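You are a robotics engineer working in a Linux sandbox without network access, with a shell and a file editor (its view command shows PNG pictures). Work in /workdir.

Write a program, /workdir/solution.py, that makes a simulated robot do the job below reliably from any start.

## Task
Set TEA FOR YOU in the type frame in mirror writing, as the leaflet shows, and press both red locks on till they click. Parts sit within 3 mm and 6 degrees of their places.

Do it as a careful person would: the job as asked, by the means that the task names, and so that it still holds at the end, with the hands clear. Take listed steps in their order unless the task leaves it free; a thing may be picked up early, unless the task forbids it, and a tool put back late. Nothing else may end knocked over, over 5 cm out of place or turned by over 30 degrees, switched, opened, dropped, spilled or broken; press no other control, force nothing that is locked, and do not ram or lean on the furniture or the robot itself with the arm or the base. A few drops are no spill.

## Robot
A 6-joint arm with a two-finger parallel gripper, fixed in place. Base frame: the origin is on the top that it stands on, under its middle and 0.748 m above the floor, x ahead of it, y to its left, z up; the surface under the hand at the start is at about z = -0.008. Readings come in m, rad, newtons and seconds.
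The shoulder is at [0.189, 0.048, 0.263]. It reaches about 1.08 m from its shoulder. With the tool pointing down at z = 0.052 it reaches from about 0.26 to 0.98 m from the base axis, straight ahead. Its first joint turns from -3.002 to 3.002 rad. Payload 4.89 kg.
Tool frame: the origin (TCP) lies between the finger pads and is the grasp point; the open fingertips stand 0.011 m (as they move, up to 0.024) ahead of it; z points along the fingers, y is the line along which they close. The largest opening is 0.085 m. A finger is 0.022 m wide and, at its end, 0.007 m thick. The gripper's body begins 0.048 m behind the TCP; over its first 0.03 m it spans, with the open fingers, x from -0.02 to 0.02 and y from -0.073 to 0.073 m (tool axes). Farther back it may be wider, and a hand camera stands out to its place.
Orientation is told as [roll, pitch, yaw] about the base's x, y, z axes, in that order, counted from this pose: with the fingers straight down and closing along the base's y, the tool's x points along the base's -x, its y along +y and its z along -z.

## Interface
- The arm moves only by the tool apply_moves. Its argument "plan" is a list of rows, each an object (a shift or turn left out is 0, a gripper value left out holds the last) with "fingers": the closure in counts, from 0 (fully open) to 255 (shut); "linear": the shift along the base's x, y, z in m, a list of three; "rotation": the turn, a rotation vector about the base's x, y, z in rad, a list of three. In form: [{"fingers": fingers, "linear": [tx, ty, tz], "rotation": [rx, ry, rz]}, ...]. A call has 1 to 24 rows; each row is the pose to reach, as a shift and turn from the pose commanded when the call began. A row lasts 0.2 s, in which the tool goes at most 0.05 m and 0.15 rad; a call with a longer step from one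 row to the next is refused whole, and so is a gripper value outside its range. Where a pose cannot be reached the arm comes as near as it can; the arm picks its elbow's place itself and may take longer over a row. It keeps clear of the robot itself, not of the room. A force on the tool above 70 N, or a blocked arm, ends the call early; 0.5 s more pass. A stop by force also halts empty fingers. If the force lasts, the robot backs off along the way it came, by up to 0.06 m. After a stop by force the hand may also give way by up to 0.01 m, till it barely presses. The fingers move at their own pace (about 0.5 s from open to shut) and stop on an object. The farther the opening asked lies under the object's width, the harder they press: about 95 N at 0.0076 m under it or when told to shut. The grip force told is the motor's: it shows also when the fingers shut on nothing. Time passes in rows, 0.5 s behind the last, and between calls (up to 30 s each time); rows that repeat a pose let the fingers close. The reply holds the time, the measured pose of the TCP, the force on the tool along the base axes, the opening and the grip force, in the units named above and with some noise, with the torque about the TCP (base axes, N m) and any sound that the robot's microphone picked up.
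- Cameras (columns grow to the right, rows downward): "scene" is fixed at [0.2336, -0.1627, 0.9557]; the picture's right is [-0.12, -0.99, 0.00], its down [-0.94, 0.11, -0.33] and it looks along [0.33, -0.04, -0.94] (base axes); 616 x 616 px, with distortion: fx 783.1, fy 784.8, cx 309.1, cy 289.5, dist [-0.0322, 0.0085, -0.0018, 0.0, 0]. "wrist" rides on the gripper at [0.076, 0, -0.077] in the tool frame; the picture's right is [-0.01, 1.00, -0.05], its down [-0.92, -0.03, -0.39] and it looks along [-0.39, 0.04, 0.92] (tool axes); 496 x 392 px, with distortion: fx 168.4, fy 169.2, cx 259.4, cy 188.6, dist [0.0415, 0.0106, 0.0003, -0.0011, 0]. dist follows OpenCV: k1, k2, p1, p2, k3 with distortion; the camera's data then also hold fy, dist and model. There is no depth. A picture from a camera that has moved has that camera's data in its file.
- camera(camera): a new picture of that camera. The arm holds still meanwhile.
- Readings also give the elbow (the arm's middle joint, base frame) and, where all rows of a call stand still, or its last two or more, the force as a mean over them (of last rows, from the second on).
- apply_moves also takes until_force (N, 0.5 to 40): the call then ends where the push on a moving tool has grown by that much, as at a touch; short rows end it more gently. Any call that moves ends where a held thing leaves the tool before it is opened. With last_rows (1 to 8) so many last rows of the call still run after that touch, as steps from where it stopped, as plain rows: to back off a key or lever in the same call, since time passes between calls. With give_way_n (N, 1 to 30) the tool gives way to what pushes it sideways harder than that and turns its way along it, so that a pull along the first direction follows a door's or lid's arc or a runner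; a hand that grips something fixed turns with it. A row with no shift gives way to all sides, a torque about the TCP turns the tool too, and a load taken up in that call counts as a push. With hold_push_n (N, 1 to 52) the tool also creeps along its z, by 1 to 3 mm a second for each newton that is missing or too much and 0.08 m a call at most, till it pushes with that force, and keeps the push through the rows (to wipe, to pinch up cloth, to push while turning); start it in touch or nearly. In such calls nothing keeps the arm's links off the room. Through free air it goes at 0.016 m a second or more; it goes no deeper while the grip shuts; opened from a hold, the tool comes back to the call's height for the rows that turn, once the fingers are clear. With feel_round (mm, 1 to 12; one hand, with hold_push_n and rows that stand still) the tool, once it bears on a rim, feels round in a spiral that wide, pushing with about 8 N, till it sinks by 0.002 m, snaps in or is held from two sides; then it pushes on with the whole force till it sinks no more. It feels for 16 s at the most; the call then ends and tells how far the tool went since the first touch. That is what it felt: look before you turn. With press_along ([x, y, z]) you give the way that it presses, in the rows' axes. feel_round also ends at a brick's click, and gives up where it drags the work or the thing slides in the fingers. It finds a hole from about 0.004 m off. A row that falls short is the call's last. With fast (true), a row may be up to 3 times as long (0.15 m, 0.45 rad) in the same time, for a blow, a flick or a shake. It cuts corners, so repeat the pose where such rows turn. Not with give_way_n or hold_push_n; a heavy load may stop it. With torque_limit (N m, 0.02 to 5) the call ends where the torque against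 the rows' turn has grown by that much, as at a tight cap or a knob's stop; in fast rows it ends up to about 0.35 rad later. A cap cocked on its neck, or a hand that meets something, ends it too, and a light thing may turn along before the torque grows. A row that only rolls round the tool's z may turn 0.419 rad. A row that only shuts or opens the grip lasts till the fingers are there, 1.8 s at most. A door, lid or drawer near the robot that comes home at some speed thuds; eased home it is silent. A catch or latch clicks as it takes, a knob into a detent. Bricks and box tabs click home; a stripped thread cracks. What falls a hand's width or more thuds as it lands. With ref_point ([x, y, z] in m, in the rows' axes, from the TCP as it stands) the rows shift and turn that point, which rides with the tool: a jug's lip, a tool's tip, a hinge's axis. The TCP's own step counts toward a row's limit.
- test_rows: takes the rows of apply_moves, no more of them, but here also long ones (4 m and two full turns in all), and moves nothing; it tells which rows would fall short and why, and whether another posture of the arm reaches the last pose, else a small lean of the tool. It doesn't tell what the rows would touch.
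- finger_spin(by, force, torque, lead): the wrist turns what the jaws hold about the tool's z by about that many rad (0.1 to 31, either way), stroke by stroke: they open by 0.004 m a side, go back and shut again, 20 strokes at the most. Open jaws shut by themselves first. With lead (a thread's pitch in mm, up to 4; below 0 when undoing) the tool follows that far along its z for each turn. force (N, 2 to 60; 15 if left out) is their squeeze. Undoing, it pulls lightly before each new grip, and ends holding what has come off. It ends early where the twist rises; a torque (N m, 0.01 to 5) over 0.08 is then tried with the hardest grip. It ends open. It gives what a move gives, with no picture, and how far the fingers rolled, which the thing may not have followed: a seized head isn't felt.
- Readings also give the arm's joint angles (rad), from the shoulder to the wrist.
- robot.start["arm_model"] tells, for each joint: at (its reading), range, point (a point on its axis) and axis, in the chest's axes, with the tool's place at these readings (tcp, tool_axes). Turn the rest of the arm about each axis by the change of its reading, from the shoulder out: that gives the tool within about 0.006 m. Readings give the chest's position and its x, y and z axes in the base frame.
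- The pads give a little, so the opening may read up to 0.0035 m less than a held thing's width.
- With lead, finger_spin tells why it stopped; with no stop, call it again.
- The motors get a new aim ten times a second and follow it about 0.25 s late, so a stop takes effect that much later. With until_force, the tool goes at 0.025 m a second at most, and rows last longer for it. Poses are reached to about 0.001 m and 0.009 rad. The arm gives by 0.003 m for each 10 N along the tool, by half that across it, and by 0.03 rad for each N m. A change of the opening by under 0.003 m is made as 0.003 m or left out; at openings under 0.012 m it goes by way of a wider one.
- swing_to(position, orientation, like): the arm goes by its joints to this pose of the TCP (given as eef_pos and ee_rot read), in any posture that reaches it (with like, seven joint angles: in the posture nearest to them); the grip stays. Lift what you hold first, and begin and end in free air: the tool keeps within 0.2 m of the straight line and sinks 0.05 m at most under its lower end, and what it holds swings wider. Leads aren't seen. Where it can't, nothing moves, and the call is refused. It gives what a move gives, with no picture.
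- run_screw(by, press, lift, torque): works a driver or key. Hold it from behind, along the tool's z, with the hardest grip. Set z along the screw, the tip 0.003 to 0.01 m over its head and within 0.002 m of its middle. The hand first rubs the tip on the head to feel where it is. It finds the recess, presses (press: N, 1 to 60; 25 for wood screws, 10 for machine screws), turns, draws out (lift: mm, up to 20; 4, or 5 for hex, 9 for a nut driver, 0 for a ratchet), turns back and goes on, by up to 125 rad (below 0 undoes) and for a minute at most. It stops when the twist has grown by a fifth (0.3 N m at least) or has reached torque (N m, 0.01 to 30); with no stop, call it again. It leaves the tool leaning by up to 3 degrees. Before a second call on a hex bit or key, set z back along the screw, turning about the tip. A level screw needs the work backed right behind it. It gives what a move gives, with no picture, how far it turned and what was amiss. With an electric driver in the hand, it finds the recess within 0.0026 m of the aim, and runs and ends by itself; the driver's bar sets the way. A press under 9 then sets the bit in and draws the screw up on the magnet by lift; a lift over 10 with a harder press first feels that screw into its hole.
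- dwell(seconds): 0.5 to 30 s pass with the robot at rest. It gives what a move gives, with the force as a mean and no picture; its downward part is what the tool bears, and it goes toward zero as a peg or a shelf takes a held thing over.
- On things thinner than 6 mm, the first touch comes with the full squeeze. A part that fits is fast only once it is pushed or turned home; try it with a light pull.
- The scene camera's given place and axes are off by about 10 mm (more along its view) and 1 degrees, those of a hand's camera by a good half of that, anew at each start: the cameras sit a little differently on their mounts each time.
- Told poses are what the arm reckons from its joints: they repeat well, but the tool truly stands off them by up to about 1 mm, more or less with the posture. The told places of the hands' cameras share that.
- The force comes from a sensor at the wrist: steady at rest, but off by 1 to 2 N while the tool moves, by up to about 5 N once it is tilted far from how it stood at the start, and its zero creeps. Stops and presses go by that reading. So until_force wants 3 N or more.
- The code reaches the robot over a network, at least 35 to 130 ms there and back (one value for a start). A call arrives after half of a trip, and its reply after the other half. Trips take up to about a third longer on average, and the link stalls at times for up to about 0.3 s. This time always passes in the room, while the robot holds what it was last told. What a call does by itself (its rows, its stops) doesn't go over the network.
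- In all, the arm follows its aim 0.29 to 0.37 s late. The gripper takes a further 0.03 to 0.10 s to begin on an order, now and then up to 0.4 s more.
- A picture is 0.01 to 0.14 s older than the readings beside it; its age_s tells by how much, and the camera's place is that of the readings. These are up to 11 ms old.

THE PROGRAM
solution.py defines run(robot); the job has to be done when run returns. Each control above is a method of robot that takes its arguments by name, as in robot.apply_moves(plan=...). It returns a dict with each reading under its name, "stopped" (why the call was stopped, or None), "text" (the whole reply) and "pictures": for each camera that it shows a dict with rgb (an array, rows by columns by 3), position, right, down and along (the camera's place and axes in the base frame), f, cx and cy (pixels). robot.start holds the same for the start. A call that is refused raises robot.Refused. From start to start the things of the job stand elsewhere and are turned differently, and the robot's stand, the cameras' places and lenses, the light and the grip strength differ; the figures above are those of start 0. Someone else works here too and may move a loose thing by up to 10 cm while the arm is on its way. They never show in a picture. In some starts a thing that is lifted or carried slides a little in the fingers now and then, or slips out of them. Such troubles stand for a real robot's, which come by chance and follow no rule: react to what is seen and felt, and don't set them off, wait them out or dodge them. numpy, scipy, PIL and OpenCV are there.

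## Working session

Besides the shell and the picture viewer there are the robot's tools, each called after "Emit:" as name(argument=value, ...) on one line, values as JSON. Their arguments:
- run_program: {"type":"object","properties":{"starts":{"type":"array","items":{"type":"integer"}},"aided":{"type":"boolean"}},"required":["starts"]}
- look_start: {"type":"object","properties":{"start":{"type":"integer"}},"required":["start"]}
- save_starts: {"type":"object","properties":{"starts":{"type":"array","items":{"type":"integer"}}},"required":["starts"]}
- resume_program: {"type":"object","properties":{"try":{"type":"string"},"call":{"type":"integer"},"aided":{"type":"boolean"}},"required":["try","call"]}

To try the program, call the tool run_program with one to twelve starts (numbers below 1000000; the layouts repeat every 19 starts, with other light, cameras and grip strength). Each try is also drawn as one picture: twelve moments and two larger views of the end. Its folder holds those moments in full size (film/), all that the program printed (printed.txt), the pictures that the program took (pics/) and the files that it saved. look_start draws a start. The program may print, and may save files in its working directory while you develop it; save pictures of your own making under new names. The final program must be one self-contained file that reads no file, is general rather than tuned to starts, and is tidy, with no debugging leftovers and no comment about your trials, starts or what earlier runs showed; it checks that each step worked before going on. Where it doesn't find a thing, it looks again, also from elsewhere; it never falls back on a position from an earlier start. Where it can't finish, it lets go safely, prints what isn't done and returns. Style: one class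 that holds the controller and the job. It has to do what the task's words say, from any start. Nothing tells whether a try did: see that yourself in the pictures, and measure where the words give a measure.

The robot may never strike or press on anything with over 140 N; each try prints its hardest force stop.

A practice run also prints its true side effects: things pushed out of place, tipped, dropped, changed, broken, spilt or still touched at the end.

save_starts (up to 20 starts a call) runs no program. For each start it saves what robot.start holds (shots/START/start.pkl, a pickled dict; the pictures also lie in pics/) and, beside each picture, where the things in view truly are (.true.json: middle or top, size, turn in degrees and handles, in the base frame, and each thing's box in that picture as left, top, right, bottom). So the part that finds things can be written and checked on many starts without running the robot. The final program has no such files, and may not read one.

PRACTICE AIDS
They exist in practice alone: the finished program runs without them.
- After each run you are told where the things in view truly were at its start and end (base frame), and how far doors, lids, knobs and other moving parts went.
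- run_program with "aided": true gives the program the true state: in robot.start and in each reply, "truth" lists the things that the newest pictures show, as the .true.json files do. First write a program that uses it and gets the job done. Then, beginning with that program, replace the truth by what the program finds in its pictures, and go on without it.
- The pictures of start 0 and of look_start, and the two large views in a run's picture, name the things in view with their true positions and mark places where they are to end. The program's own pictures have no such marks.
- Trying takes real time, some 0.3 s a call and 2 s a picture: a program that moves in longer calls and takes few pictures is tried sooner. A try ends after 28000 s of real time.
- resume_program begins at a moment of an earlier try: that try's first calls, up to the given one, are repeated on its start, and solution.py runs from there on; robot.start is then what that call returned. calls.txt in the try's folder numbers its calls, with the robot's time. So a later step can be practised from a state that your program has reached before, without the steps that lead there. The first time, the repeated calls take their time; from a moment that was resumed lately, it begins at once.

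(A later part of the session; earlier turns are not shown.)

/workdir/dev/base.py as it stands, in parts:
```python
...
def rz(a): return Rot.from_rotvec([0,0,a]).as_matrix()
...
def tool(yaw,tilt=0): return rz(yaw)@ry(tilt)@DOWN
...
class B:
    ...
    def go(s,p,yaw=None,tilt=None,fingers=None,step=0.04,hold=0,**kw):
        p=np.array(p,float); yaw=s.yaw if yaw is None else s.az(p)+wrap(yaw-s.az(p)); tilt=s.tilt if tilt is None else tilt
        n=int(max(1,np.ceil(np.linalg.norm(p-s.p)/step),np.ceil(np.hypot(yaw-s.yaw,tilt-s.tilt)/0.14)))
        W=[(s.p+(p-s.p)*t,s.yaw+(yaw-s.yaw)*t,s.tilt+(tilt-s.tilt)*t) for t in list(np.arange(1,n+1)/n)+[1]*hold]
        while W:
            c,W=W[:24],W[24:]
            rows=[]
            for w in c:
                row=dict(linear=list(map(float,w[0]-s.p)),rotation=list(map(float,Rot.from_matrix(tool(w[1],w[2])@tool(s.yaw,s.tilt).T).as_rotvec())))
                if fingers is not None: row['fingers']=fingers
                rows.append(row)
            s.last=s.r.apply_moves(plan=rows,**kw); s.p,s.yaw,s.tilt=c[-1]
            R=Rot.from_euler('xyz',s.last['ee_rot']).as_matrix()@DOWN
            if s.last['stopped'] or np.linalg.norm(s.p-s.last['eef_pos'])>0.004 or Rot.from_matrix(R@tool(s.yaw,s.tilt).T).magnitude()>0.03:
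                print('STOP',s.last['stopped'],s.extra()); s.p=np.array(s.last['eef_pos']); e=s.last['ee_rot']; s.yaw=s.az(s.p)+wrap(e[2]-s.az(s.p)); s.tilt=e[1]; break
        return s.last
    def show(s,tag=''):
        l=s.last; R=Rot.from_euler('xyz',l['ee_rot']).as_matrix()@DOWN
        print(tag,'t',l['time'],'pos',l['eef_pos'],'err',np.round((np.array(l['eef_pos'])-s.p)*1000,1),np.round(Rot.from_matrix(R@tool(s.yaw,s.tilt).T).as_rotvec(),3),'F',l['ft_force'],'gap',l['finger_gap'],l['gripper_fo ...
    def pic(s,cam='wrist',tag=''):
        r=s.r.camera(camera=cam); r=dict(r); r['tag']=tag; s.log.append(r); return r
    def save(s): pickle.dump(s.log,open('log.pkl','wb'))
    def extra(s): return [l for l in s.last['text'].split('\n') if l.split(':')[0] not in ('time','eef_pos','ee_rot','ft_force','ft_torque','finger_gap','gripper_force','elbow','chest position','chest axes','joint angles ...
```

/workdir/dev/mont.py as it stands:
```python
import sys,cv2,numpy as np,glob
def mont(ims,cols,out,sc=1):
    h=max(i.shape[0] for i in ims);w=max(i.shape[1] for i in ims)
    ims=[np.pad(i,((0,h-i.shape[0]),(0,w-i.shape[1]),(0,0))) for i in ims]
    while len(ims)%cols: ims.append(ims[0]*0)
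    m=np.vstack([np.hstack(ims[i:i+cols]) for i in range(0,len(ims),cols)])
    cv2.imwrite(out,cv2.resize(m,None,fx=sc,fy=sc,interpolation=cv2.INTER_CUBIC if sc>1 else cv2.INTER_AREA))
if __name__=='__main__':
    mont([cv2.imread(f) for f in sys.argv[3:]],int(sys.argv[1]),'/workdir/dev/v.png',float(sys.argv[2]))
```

Emit:
run_program(starts=[2], aided=true)

```text
start 2: the program ran to its end; ended at 99 s after 86 calls; force stops 0; side effects: none; picture: runs/010_start2/film.png
truly, at the start (base frame, m): leaf block middle [0.208, -0.778, 0.02], turned 14.0 degrees; letter a block middle [0.001, -0.815, 0.02], turned 48.0 degrees; letter e block middle [0.076, -0.509, 0.02], turned -36.0 degrees; letter t block middle [0.08, -0.857, 0.02], turned -70.0 degrees; leaf block middle [0.261, -0.745, 0.02], turned 73.0 degrees; letter u block middle [-0.034, -0.637, 0.009], turned -119.0 degrees; letter o block middle [0.247, -0.275, 0.02], turned 142.0 degrees; letter y block middle [0.289, -0.546, 0.02], turned 174.0 degrees; space block middle [0.159, -0.679, 0.017], turned -12.0 degrees; letter r block middle [0.09, -0.737, 0.02], turned 32.0 degrees; letter o block middle [0.183, -0.356, 0.02], turned 176.0 degrees; letter f block middle [0.095, -0.475, 0.02], turned -117.0 degrees; red lock middle [0.338, -0.473, 0.016], turned 128.0 degrees; red lock middle [0.295, -0.449, 0.016], turned -139.0 degrees
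truly, at the end (base frame, m): leaf block middle [0.208, -0.778, 0.02], turned 14.0 degrees; letter a block middle [0.001, -0.816, 0.02], turned 48.0 degrees; letter e block middle [0.076, -0.51, 0.02], turned -36.0 degrees; letter t block middle [0.08, -0.858, 0.02], turned -70.0 degrees; leaf block middle [0.261, -0.745, 0.02], turned 73.0 degrees; letter u block middle [-0.034, -0.637, 0.009], turned -119.0 degrees; letter y block middle [0.289, -0.547, 0.02], turned 174.0 degrees; space block middle [0.159, -0.679, 0.017], turned -12.0 degrees; letter r block middle [0.09, -0.737, 0.02], turned 32.0 degrees; letter o block middle [0.183, -0.357, 0.02], turned 176.0 degrees; letter f block middle [0.095, -0.475, 0.02], turned -117.0 degrees; red lock middle [0.186, -0.593, 0.032], turned -117.0 degrees; type frame middle [0.156, -0.564, 0.016], turned -104.0 degrees; teal project board middle [0.175, -0.568, 0.003], turned -104.0 degrees; letter p block middle [0.028, -0.741, 0.02], turned -96.0 degrees; leaflet middle [0.437, -0.632, 0.13], turned -104.0 degrees
], 'yaw': -125.0, 'tilt': 0, 'foot_top_z': [0.009, 0.029]}
servo [[0.47, -0.74, -0.5], [-0.13, 0.46, 0.1], [-0.03, 0.46, -0.0], [0.37, -0.54, -0.0]]
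grip t 62.5 pos [0.2205, -0.4205, 0.0436] err [-0.2 -0.1  0.2] [0.001 0.005 0.   ] F [0.3, -0.1, 0.4] gap 0.0173 17.8
STOP stopped in row 12: the held thing left the tool; the commanded pose is now the measured one ['stopped in row 12: the held thing left the tool; the commanded pose is now the measured one']
servo [[-0.06, -0.4, -0.2], [-0.06, -0.4, -0.3], [-0.06, 1.1, 0.8], [-0.26, -0.4, -0.2]]
touch t 74.3 pos [0.162, -0.6272, 0.0487] err [-0.3 -0.4 -0.5] [-0.003 -0.003  0.001] F [0.3, -0.2, 0.5] gap 0.016 0.1
[ 3.54290416  3.89215522 -9.90278798]
-10.3 [0.3, -0.3, 0.6] ['mean force: [0.29, -0.22, 0.66]']
-10.7 [0.4, 0.4, 3.5] ['mean force: [0.35, 0.36, 3.14]']
-10.7 [0.1, 0.1, 4.9] ['mean force: [0.17, 0.84, 5.99]']
-10.7 [0.2, 1.2, 10.1] ['mean force: [0.25, 1.2, 9.9]']
STOP None ['mean force: [-0.88, 0.16, 11.97]']
-10.8 [-0.8, -0.3, 11.1] ['mean force: [-0.88, 0.16, 11.97]']
-10.8 [-0.7, 1.0, 14.1] ['mean force: [-1.18, 1.02, 14.41]']
-10.8 [-1.0, 0.9, 16.8] ['mean force: [-1.21, 1.83, 16.9]']
-10.8 [0.3, 5.0, 19.4] ['mean force: [0.49, 4.93, 19.89]']
STOP None ['mean force: [-0.92, 3.48, 21.62]']
-10.8 [-0.8, 3.3, 21.0] ['mean force: [-0.92, 3.48, 21.62]']
-10.8 [0.1, 7.0, 24.7] ['mean force: [0.54, 6.49, 24.59]']
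-10.8 [-1.3, 4.0, 25.4] ['mean force: [-0.96, 5.15, 26.43]']
-10.8 [0.5, 2.1, 27.8] ['mean force: [0.49, 3.37, 28.21]']
STOP None ['mean force: [-0.63, 6.6, 31.21]']
-10.8 [-0.9, 4.5, 29.6] ['mean force: [-0.63, 6.6, 31.21]']
-10.8 [1.5, 5.8, 33.2] ['mean force: [1.69, 7.44, 33.65]']
STOP stopped in row 15: the force on the tool changed by as much as was asked; the commanded pose now lies on the row's line, as far along as the tool got ["stopped in row 15: the force on the tool changed by as much as was asked; the commanded pose now lies on the row's line, as far along as the tool got"]
press t 95.8 pos [0.1623, -0.6275, 0.0483] err [0. 0. 0.] [ 0.001  0.004 -0.   ] F [1.1, 0.1, 5.6] gap 0.0188 0.2
dict_keys(['stopped', 'text', 'time', 'eef_pos', 'ee_rot', 'ft_force', 'ft_torque', 'finger_gap', 'gripper_force', 'joint angles', 'elbow', "joints allow a turn about the tool's z of", 'chest position', 'chest axes', 'stopped in row 15', 'truth', 'pictures'])
{'name': 'red lock', 'centre': [0.186, -0.593, 0.032], 'size': [0.015, 0.023, 0.02], 'yaw': -117.0, 'tilt': 90, 'foot_top_z': [0.024, 0.04]}
```

```bash
cd /workdir; head -17 runs/010_start2/printed.txt | cut -c1-170; python3 -c "
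import sys; sys.path.insert(0,'dev')
from mont import *
ims=[cv2.imread(f)[130:310,160:340] for f in sorted(glob.glob('runs/010_start2/pics/*wrist.png'))[1:3]]
ims=[cv2.resize(i,(400,400)) for i in ims]+[cv2.imread(f)[20:420,100:500] for f in sorted(glob.glob('runs/010_start2/film/*'))[5:7]]
ims=[(255*(i/255.)**0.7).astype('uint8') for i in ims]
mont(ims,4,'dev/v.png',1)"
```

```text
servo [[0.29, -0.1, -0.2], [0.29, -0.2, -0.3], [-0.41, 0.5, 0.5], [0.19, -0.2, 0.6]]
   then [ 0.29 -0.2  -0.6 ]
servo [[0.41, -0.5, 0.6], [-0.18, 0.36, -0.4], [-0.08, 0.26, -0.4], [0.42, -0.44, 0.6]]
   then [-0.18  0.16 -0.  ]
servo [[0.37, 0.03, -0.0], [0.37, -0.07, -0.0], [-0.43, -0.77, -0.0], [-0.53, 0.83, 0.2]]
   then [ 0.57  0.13 -0.  ]
servo [[0.41, -0.07, 0.2], [0.41, -0.07, 0.2], [-0.89, -0.07, 0.3], [0.31, -0.17, -0.8]]
   then [-0.19  0.53  0.4 ]
servo [[0.28, 0.02, 0.3], [0.21, 0.14, 0.2], [-0.49, -0.46, -0.7], [0.31, 0.14, 0.3]]
   then [0.21 0.14 0.4 ]
 t 44.4 pos [0.2809, -0.4604, 0.0338] err [-0.3  0.6 -0.2] [ 0.003 -0.003 -0.003] F [-2.2, -3.3, -0.3] gap 0.0401 0.0
grip t 45.5 pos [0.2808, -0.4604, 0.034] err [-0.4  0.6  0. ] [ 0.002 -0.002 -0.002] F [-2.3, -3.2, 0.1] gap 0.0232 20.1
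STOP None ["out of reach, approached as far as the arm can: row 19 (row 19: the arm would meet the robot's body; short by 0.003 m and 0.07 rad)"]
STOP None ["out of reach, approached as far as the arm can: row 1 (row 1: the arm would meet the robot's body; short by 0.028 m and 0.0 rad)"]
STOP None ["out of reach, approached as far as the arm can: row 4 (row 4: the arm would meet the robot's body; short by 0.003 m and 0.0 rad)"]
set t 53.4 pos [0.2092, -0.4196, 0.0966] err [0. 0. 0.] [ 0.  0. -0.] F [1.2, -2.0, 1.0] gap 0.0232 20.0
[ 0.20301419 -0.41589061  0.03714389]
```

View /workdir/dev/v.png

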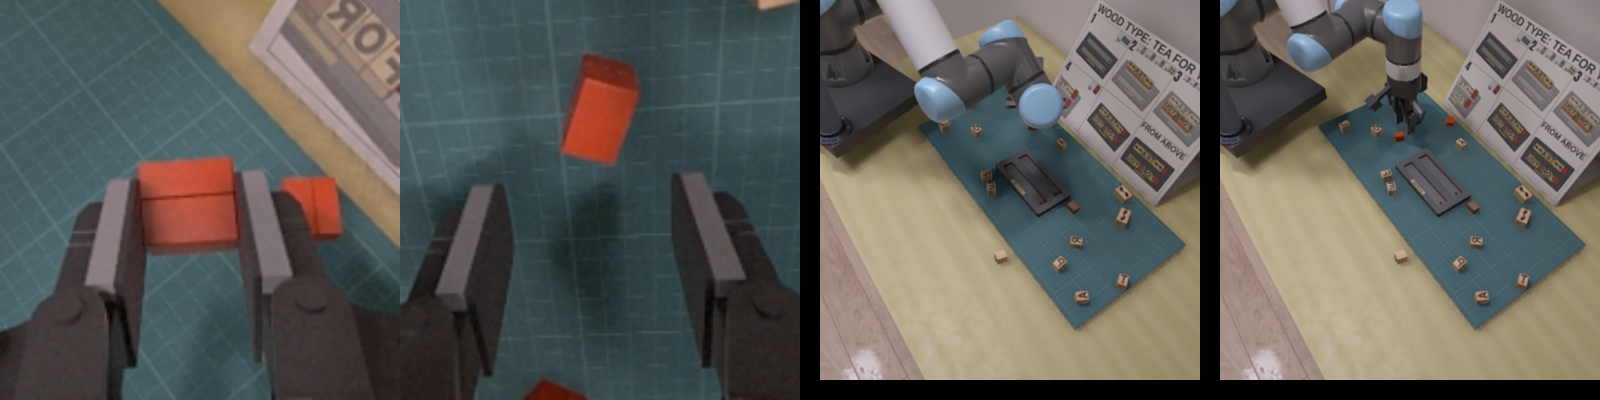

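```bash
cd /workdir; cat dev/base.py > solution.py; cat >> solution.py <<'E'
def cnt(g): return int(np.clip(round(255*(1-g/0.0852)),0,255))
def run(robot):
    b=B(robot); T=b.truth
    F=np.array([.15613,-.56208,.0241]); a=-1.80737; s=0.957e-3; RF=rz(a); Z=np.array([0,0,1.]); TIP=.024
    b.go([0.15,-0.56,0.35],-0.8,0)
    def thing(n,near):
        r=b.pic(); t=min([t for t in r['truth'] if t['name']==n],key=lambda t:np.linalg.norm(np.array(t['centre'])-near)); print(t,[u['centre'] for u in r['truth'] if 'frame' in u['name']]); return t
    b.go(F+Z*.07,a); sw=[]
    for ax in np.eye(3):
        for d in [1]*24+[-1]*24:
            b.go(b.p+ax*d*1.5e-4); sw.append((b.p.copy(),b.last['eef_pos'],b.last['ee_rot'],b.last['joint angles']))
    pickle.dump(sw,open('sw.pkl','wb'))
    c=np.array([.295,-.449,.0165]); y=np.radians(-139)
    R=tool(y,.87); p=c+Z*.002-R[:,2]*TIP
    b.go(p+Z*.08,y,.87,fingers=cnt(.04)); b.go(p); b.go(b.p,fingers=cnt(.016)); b.go(p+Z*.08)
    d=np.array([.24,-.40,.0088+.010]); y2=a; R2=tool(y2,.87-np.pi/2); p2=d+R2@R.T@(p-c)
    b.go(p2+Z*.06,y2,.87-np.pi/2); b.go(p2+Z*.004); b.go(p2-Z*.004,step=.001,until_force=4); b.show('set'); print(p2)
    b.go(b.p,fingers=cnt(.04)); b.go(b.p+Z*.05); b.go(d+Z*.05,y2,0); t=thing('red lock',d); d=np.array(t['centre'])
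    p=d+Z*(.010-.009+TIP); b.go(p); b.go(b.p,fingers=cnt(.012)); b.show('grip'); b.go(p+Z*.06)
    def feel(n,mm):
        t=b.last['time']; b.last=robot.apply_moves(plan=[{}]*3,hold_push_n=n,feel_round=mm); b.p=np.array(b.last['eef_pos']); b.show('feel %.1f'%(b.last['time']-t)); print(b.last['stopped'],b.extra())
    p=F+RF@np.array([64*s,22.5*s+.0008,0])+Z*(TIP+.011+.004)
    b.go(p+Z*.03,a); b.go(p); b.pic()
    b.go(b.p-Z*.014,step=.001,until_force=4); print('touch',(b.p-p)@RF*1000+[0,0,4])
    feel(30,2); print('felt',(b.p-p)@RF*1000+[0,0,4])
    b.last=robot.apply_moves(plan=[{}]*3); b.show('still')
    b.go(b.p,fingers=cnt(.03)); b.show('open'); b.go(b.p+Z*.04); b.show('up'); thing('red lock',p)
    t=[t for t in T if t['name']=='letter r block'][0]
    y=np.radians(t['yaw']); p=np.array([*t['centre'][:2],t['foot_top_z'][1]-.012+TIP])+rz(y)[:,0]*.0035
    b.go([*p[:2],0.1],y,0,fingers=cnt(.04)); b.go(p); b.go(b.p,fingers=255); b.show('grip'); b.go([*p[:2],0.1])
    p=F+RF@np.array([0,22.5*s+.0012,0])+Z*(TIP+.0105+.004)
    b.go(p+Z*.03,a); b.go(p); b.pic()
    b.go(b.p-Z*.014,step=.001,until_force=4); print('touch',(b.p-p)@RF*1000+[0,0,4])
    feel(8,2); print('felt',(b.p-p)@RF*1000+[0,0,4])
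    b.go(b.p,fingers=cnt(.03)); b.show('open'); b.go(b.p+Z*.04); b.show('up'); thing('letter r block',p)
    b.save()
E
sed -i "s/print('STOP',s.last\['stopped'\],s.extra())/print('STOP',str(s.extra())[:90])/" solution.py dev/base.py
```

```text
(no output)
```

Emit:
run_program(starts=[2], aided=true)

```text
start 2: the program ran to its end; ended at 183 s after 181 calls; force stops 0; side effects: none; picture: runs/011_start2/film.png
truly, at the start (base frame, m): leaf block middle [0.208, -0.778, 0.02], turned 14.0 degrees; letter a block middle [0.001, -0.815, 0.02], turned 48.0 degrees; letter e block middle [0.076, -0.509, 0.02], turned -36.0 degrees; letter t block middle [0.08, -0.857, 0.02], turned -70.0 degrees; leaf block middle [0.261, -0.745, 0.02], turned 73.0 degrees; letter u block middle [-0.034, -0.637, 0.009], turned -119.0 degrees; letter o block middle [0.247, -0.275, 0.02], turned 142.0 degrees; letter y block middle [0.289, -0.546, 0.02], turned 174.0 degrees; space block middle [0.159, -0.679, 0.017], turned -12.0 degrees; letter r block middle [0.09, -0.737, 0.02], turned 32.0 degrees; letter o block middle [0.183, -0.356, 0.02], turned 176.0 degrees; letter f block middle [0.095, -0.475, 0.02], turned -117.0 degrees; red lock middle [0.338, -0.473, 0.016], turned 128.0 degrees; red lock middle [0.295, -0.449, 0.016], turned -139.0 degrees
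truly, at the end (base frame, m): leaf block middle [0.208, -0.778, 0.02], turned 14.0 degrees; letter a block middle [0.001, -0.815, 0.02], turned 48.0 degrees; letter e block middle [0.076, -0.509, 0.02], turned -36.0 degrees; letter t block middle [0.08, -0.857, 0.02], turned -70.0 degrees; leaf block middle [0.261, -0.745, 0.02], turned 73.0 degrees; letter u block middle [-0.034, -0.637, 0.009], turned -119.0 degrees; letter o block middle [0.247, -0.275, 0.02], turned 142.0 degrees; letter y block middle [0.289, -0.546, 0.02], turned 174.0 degrees; space block middle [0.159, -0.679, 0.017], turned -12.0 degrees; letter r block middle [0.18, -0.563, 0.028], turned -103.0 degrees; letter o block middle [0.183, -0.356, 0.02], turned 176.0 degrees; letter f block middle [0.095, -0.475, 0.02], turned -117.0 degrees; red lock middle [0.164, -0.627, 0.027], turned 74.0 degrees; type frame middle [0.157, -0.562, 0.016], turned -104.0 degrees; teal project board middle [0.175, -0.567, 0.003], turned -104.0 degrees; letter p block middle [0.028, -0.741, 0.02], turned -96.0 degrees
9.0, 'tilt': 0, 'foot_top_z': [0.009, 0.029]} [[0.156, -0.563, 0.016]]
grip t 146.4 pos [0.2328, -0.3998, 0.0436] err [-0.2  0.2 -0.4] [-0.005 -0.003  0.001] F [0.7, 0.1, 0.6] gap 0.0243 25.2
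STOP ["stopped in row 8: the force on the tool changed by as much as was asked; the commanded p
touch [ 0.40117638 -0.19704536 -0.3       ]
feel 7.7 t 160.0 pos [0.1627, -0.6266, 0.051] err [0. 0. 0.] [ 0.002 -0.005  0.   ] F [0.2, -0.3, 2.3] gap 0.0236 24.7
stopped in row 3: it sank and bears again, or is held from two sides; the commanded pose is now the measured one ['mean force: [0.49, 0.36, 8.88]', 'the tool went since the first touch: [-0.0005, 0.0007, -0.008]', 'heard: snap', 'stopped in row 3: it sank and bears again, or is held from two sides; the commanded pose is now the measured one']
felt [-0.06492509 -0.82374259 -8.1       ]
still t 161.3 pos [0.1627, -0.6266, 0.051] err [0. 0. 0.] [ 0.001 -0.004 -0.002] F [0.5, -0.3, 1.1] gap 0.0236 24.7
open t 162.3 pos [0.1627, -0.6266, 0.051] err [0. 0. 0.] [ 0.001 -0.004 -0.002] F [0.4, -0.2, 0.9] gap 0.0304 0.1
up t 163.2 pos [0.1628, -0.6265, 0.0901] err [ 0.1  0.1 -0.9] [ 0.001 -0.004 -0.002] F [0.3, -0.2, 0.1] gap 0.0304 0.0
{'name': 'red lock', 'centre': [0.163, -0.627, 0.027], 'size': [0.015, 0.023, 0.02], 'yaw': 74.0, 'tilt': 0, 'foot_top_z': [0.017, 0.037]} [[0.157, -0.561, 0.016]]
grip t 169.5 pos [0.0931, -0.7354, 0.0423] err [ 0.1 -0.3 -0.7] [ 0.007  0.002 -0.001] F [0.6, -0.4, 0.7] gap 0.0232 24.8
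STOP ["stopped in row 8: the force on the tool changed by as much as was asked; the commanded p
touch [-0.33931277  0.09376047 -1.4       ]
feel 3.1 t 180.8 pos [0.1782, -0.5662, 0.0499] err [0. 0. 0.] [0.    0.002 0.001] F [0.3, 0.2, 1.0] gap 0.0232 24.9
stopped in row 3: it sank and bears again, or is held from two sides; the commanded pose is now the measured one ['mean force: [-0.59, 1.49, 6.49]', 'the tool went since the first touch: [0.0, 0.0008, -0.0073]', 'stopped in row 3: it sank and bears again, or is held from two sides; the commanded pose is now the measured one']
felt [-1.1673702  -0.31160468 -8.7       ]
open t 181.9 pos [0.1782, -0.5662, 0.0499] err [0. 0. 0.] [0.    0.002 0.001] F [0.8, -0.3, 0.4] gap 0.03 0.1
up t 182.9 pos [0.1783, -0.5664, 0.0903] err [ 0.1 -0.2  0.4] [-0.001  0.002  0.001] F [0.5, -0.2, 0.4] gap 0.03 0.1
{'name': 'letter r block', 'centre': [0.18, -0.563, 0.028], 'size': [0.017, 0.023, 0.023], 'yaw': -103.0, 'tilt': 0, 'foot_top_z': [0.016, 0.039]} [[0.157, -0.562, 0.016]]
```

```bash
cd /workdir; head -7 runs/011_start2/printed.txt | cut -c1-190; python3 -c "
import pickle,numpy as np
s=pickle.load(open('runs/011_start2/sw.pkl','rb'))
p0=s[47][0]
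for k in list(range(0,48,2))+list(range(96,120,3)): print(np.round((s[k][0]-p0)*1000,1),np.round((s[k][1]-p0)*1000,1),s[k][3])"
```

```text
STOP ["out of reach, approached as far as the arm can: row 4 (row 4: the arm would meet the rob
set t 140.4 pos [0.2439, -0.3832, 0.0438] err [0. 0. 0.] [-0.001 -0.002  0.002] F [3.3, -0.5, 0.8] gap 0.0232 20.2
[ 0.24409587 -0.38301092  0.03714389]
{'name': 'red lock', 'centre': [0.233, -0.4, 0.019], 'size': [0.015, 0.023, 0.02], 'yaw': 69.0, 'tilt': 0, 'foot_top_z': [0.009, 0.029]} [[0.156, -0.563, 0.016]]
grip t 146.4 pos [0.2328, -0.3998, 0.0436] err [-0.2  0.2 -0.4] [-0.005 -0.003  0.001] F [0.7, 0.1, 0.6] gap 0.0243 25.2
STOP ["stopped in row 8: the force on the tool changed by as much as was asked; the commanded p
touch [ 0.40117638 -0.19704536 -0.3       ]
[0.2 0.  0. ] [-0.4  0.4 -0.4] [-1.639, 0.497, 0.0, 1.95, 2.447, 1.574, 0.168]
[0.5 0.  0. ] [ 0.1 -0.4 -0.3] [-1.637, 0.499, 0.0, 1.946, 2.445, 1.574, 0.169]
[0.8 0.  0. ] [ 1.   0.3 -0.4] [-1.635, 0.497, 0.0, 1.948, 2.447, 1.574, 0.169]
[1.1 0.  0. ] [ 1.   0.2 -0.5] [-1.635, 0.497, 0.0, 1.948, 2.447, 1.574, 0.169]
[1.4 0.  0. ] [ 1.   0.3 -0.5] [-1.635, 0.497, 0.0, 1.948, 2.447, 1.574, 0.169]
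[1.7 0.  0. ] [ 2.3  0.1 -0.5] [-1.634, 0.499, 0.0, 1.946, 2.447, 1.574, 0.173]
[2. 0. 0.] [ 2.2  0.1 -0.5] [-1.634, 0.499, 0.0, 1.948, 2.447, 1.574, 0.173]
[2.3 0.  0. ] [ 2.2  0.1 -0.5] [-1.634, 0.499, 0.0, 1.948, 2.447, 1.574, 0.173]
[2.6 0.  0. ] [ 2.2  0.1 -0.5] [-1.634, 0.499, 0.0, 1.948, 2.447, 1.574, 0.173]
[2.9 0.  0. ] [ 3.7 -0.1 -0.3] [-1.63, 0.499, 0.0, 1.946, 2.445, 1.574, 0.175]
[3.2 0.  0. ] [ 3.7 -0.1 -0.4] [-1.63, 0.499, 0.0, 1.946, 2.445, 1.574, 0.175]
[3.5 0.  0. ] [ 3.7 -0.1 -0.4] [-1.63, 0.499, 0.0, 1.946, 2.445, 1.574, 0.175]
[3.5 0.  0. ] [ 3.7 -0.1 -0.3] [-1.63, 0.499, 0.0, 1.946, 2.445, 1.574, 0.175]
[3.2 0.  0. ] [ 3.7 -0.1 -0.3] [-1.63, 0.499, 0.0, 1.946, 2.445, 1.574, 0.175]
[2.9 0.  0. ] [ 3.7 -0.1 -0.3] [-1.63, 0.499, 0.0, 1.946, 2.445, 1.574, 0.175]
[2.6 0.  0. ] [ 3.7 -0.1 -0.4] [-1.63, 0.499, 0.0, 1.946, 2.445, 1.574, 0.175]
[2.3 0.  0. ] [ 2.2 -0.  -0.7] [-1.634, 0.499, 0.0, 1.948, 2.447, 1.574, 0.173]
[2. 0. 0.] [ 2.2 -0.  -0.7] [-1.634, 0.499, 0.0, 1.948, 2.447, 1.574, 0.173]
[1.7 0.  0. ] [ 2.2 -0.  -0.7] [-1.634, 0.499, 0.0, 1.948, 2.447, 1.574, 0.173]
[1.4 0.  0. ] [ 1.6 -0.8  0.4] [-1.634, 0.497, 0.0, 1.944, 2.443, 1.574, 0.171]
[1.1 0.  0. ] [ 0.9 -0.   0.4] [-1.635, 0.496, 0.0, 1.948, 2.445, 1.574, 0.169]
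[0.8 0.  0. ] [ 0.9 -0.   0.3] [-1.635, 0.496, 0.0, 1.948, 2.445, 1.574, 0.169]
[0.5 0.  0. ] [ 0.1 -0.5  0.3] [-1.637, 0.497, 0.0, 1.946, 2.443, 1.574, 0.169]
[0.2 0.  0. ] [ 0.2 -0.6  0.3] [-1.637, 0.497, 0.0, 1.946, 2.443, 1.574, 0.169]
[0.  0.  0.1] [-0.5  0.4  0.1] [-1.639, 0.496, 0.0, 1.95, 2.447, 1.574, 0.168]
[0.  0.  0.6] [-0.5  0.4  0.1] [-1.639, 0.496, 0.0, 1.95, 2.447, 1.574, 0.168]
[0. 0. 1.] [-0.5  0.4  0.1] [-1.639, 0.496, 0.0, 1.95, 2.447, 1.574, 0.168]
[0.  0.  1.5] [-0.3  0.6  1.1] [-1.639, 0.494, 0.0, 1.95, 2.443, 1.574, 0.168]
[0.  0.  1.9] [-0.3  0.6  1.1] [-1.639, 0.494, 0.0, 1.95, 2.443, 1.574, 0.168]
[0.  0.  2.4] [-0.3  0.6  1.1] [-1.639, 0.494, 0.0, 1.95, 2.443, 1.574, 0.168]
[0.  0.  2.8] [-0.4  0.5  2.2] [-1.639, 0.492, 0.0, 1.948, 2.442, 1.574, 0.168]
[0.  0.  3.3] [-0.4  0.5  2.1] [-1.639, 0.492, 0.0, 1.948, 2.442, 1.574, 0.168]
```

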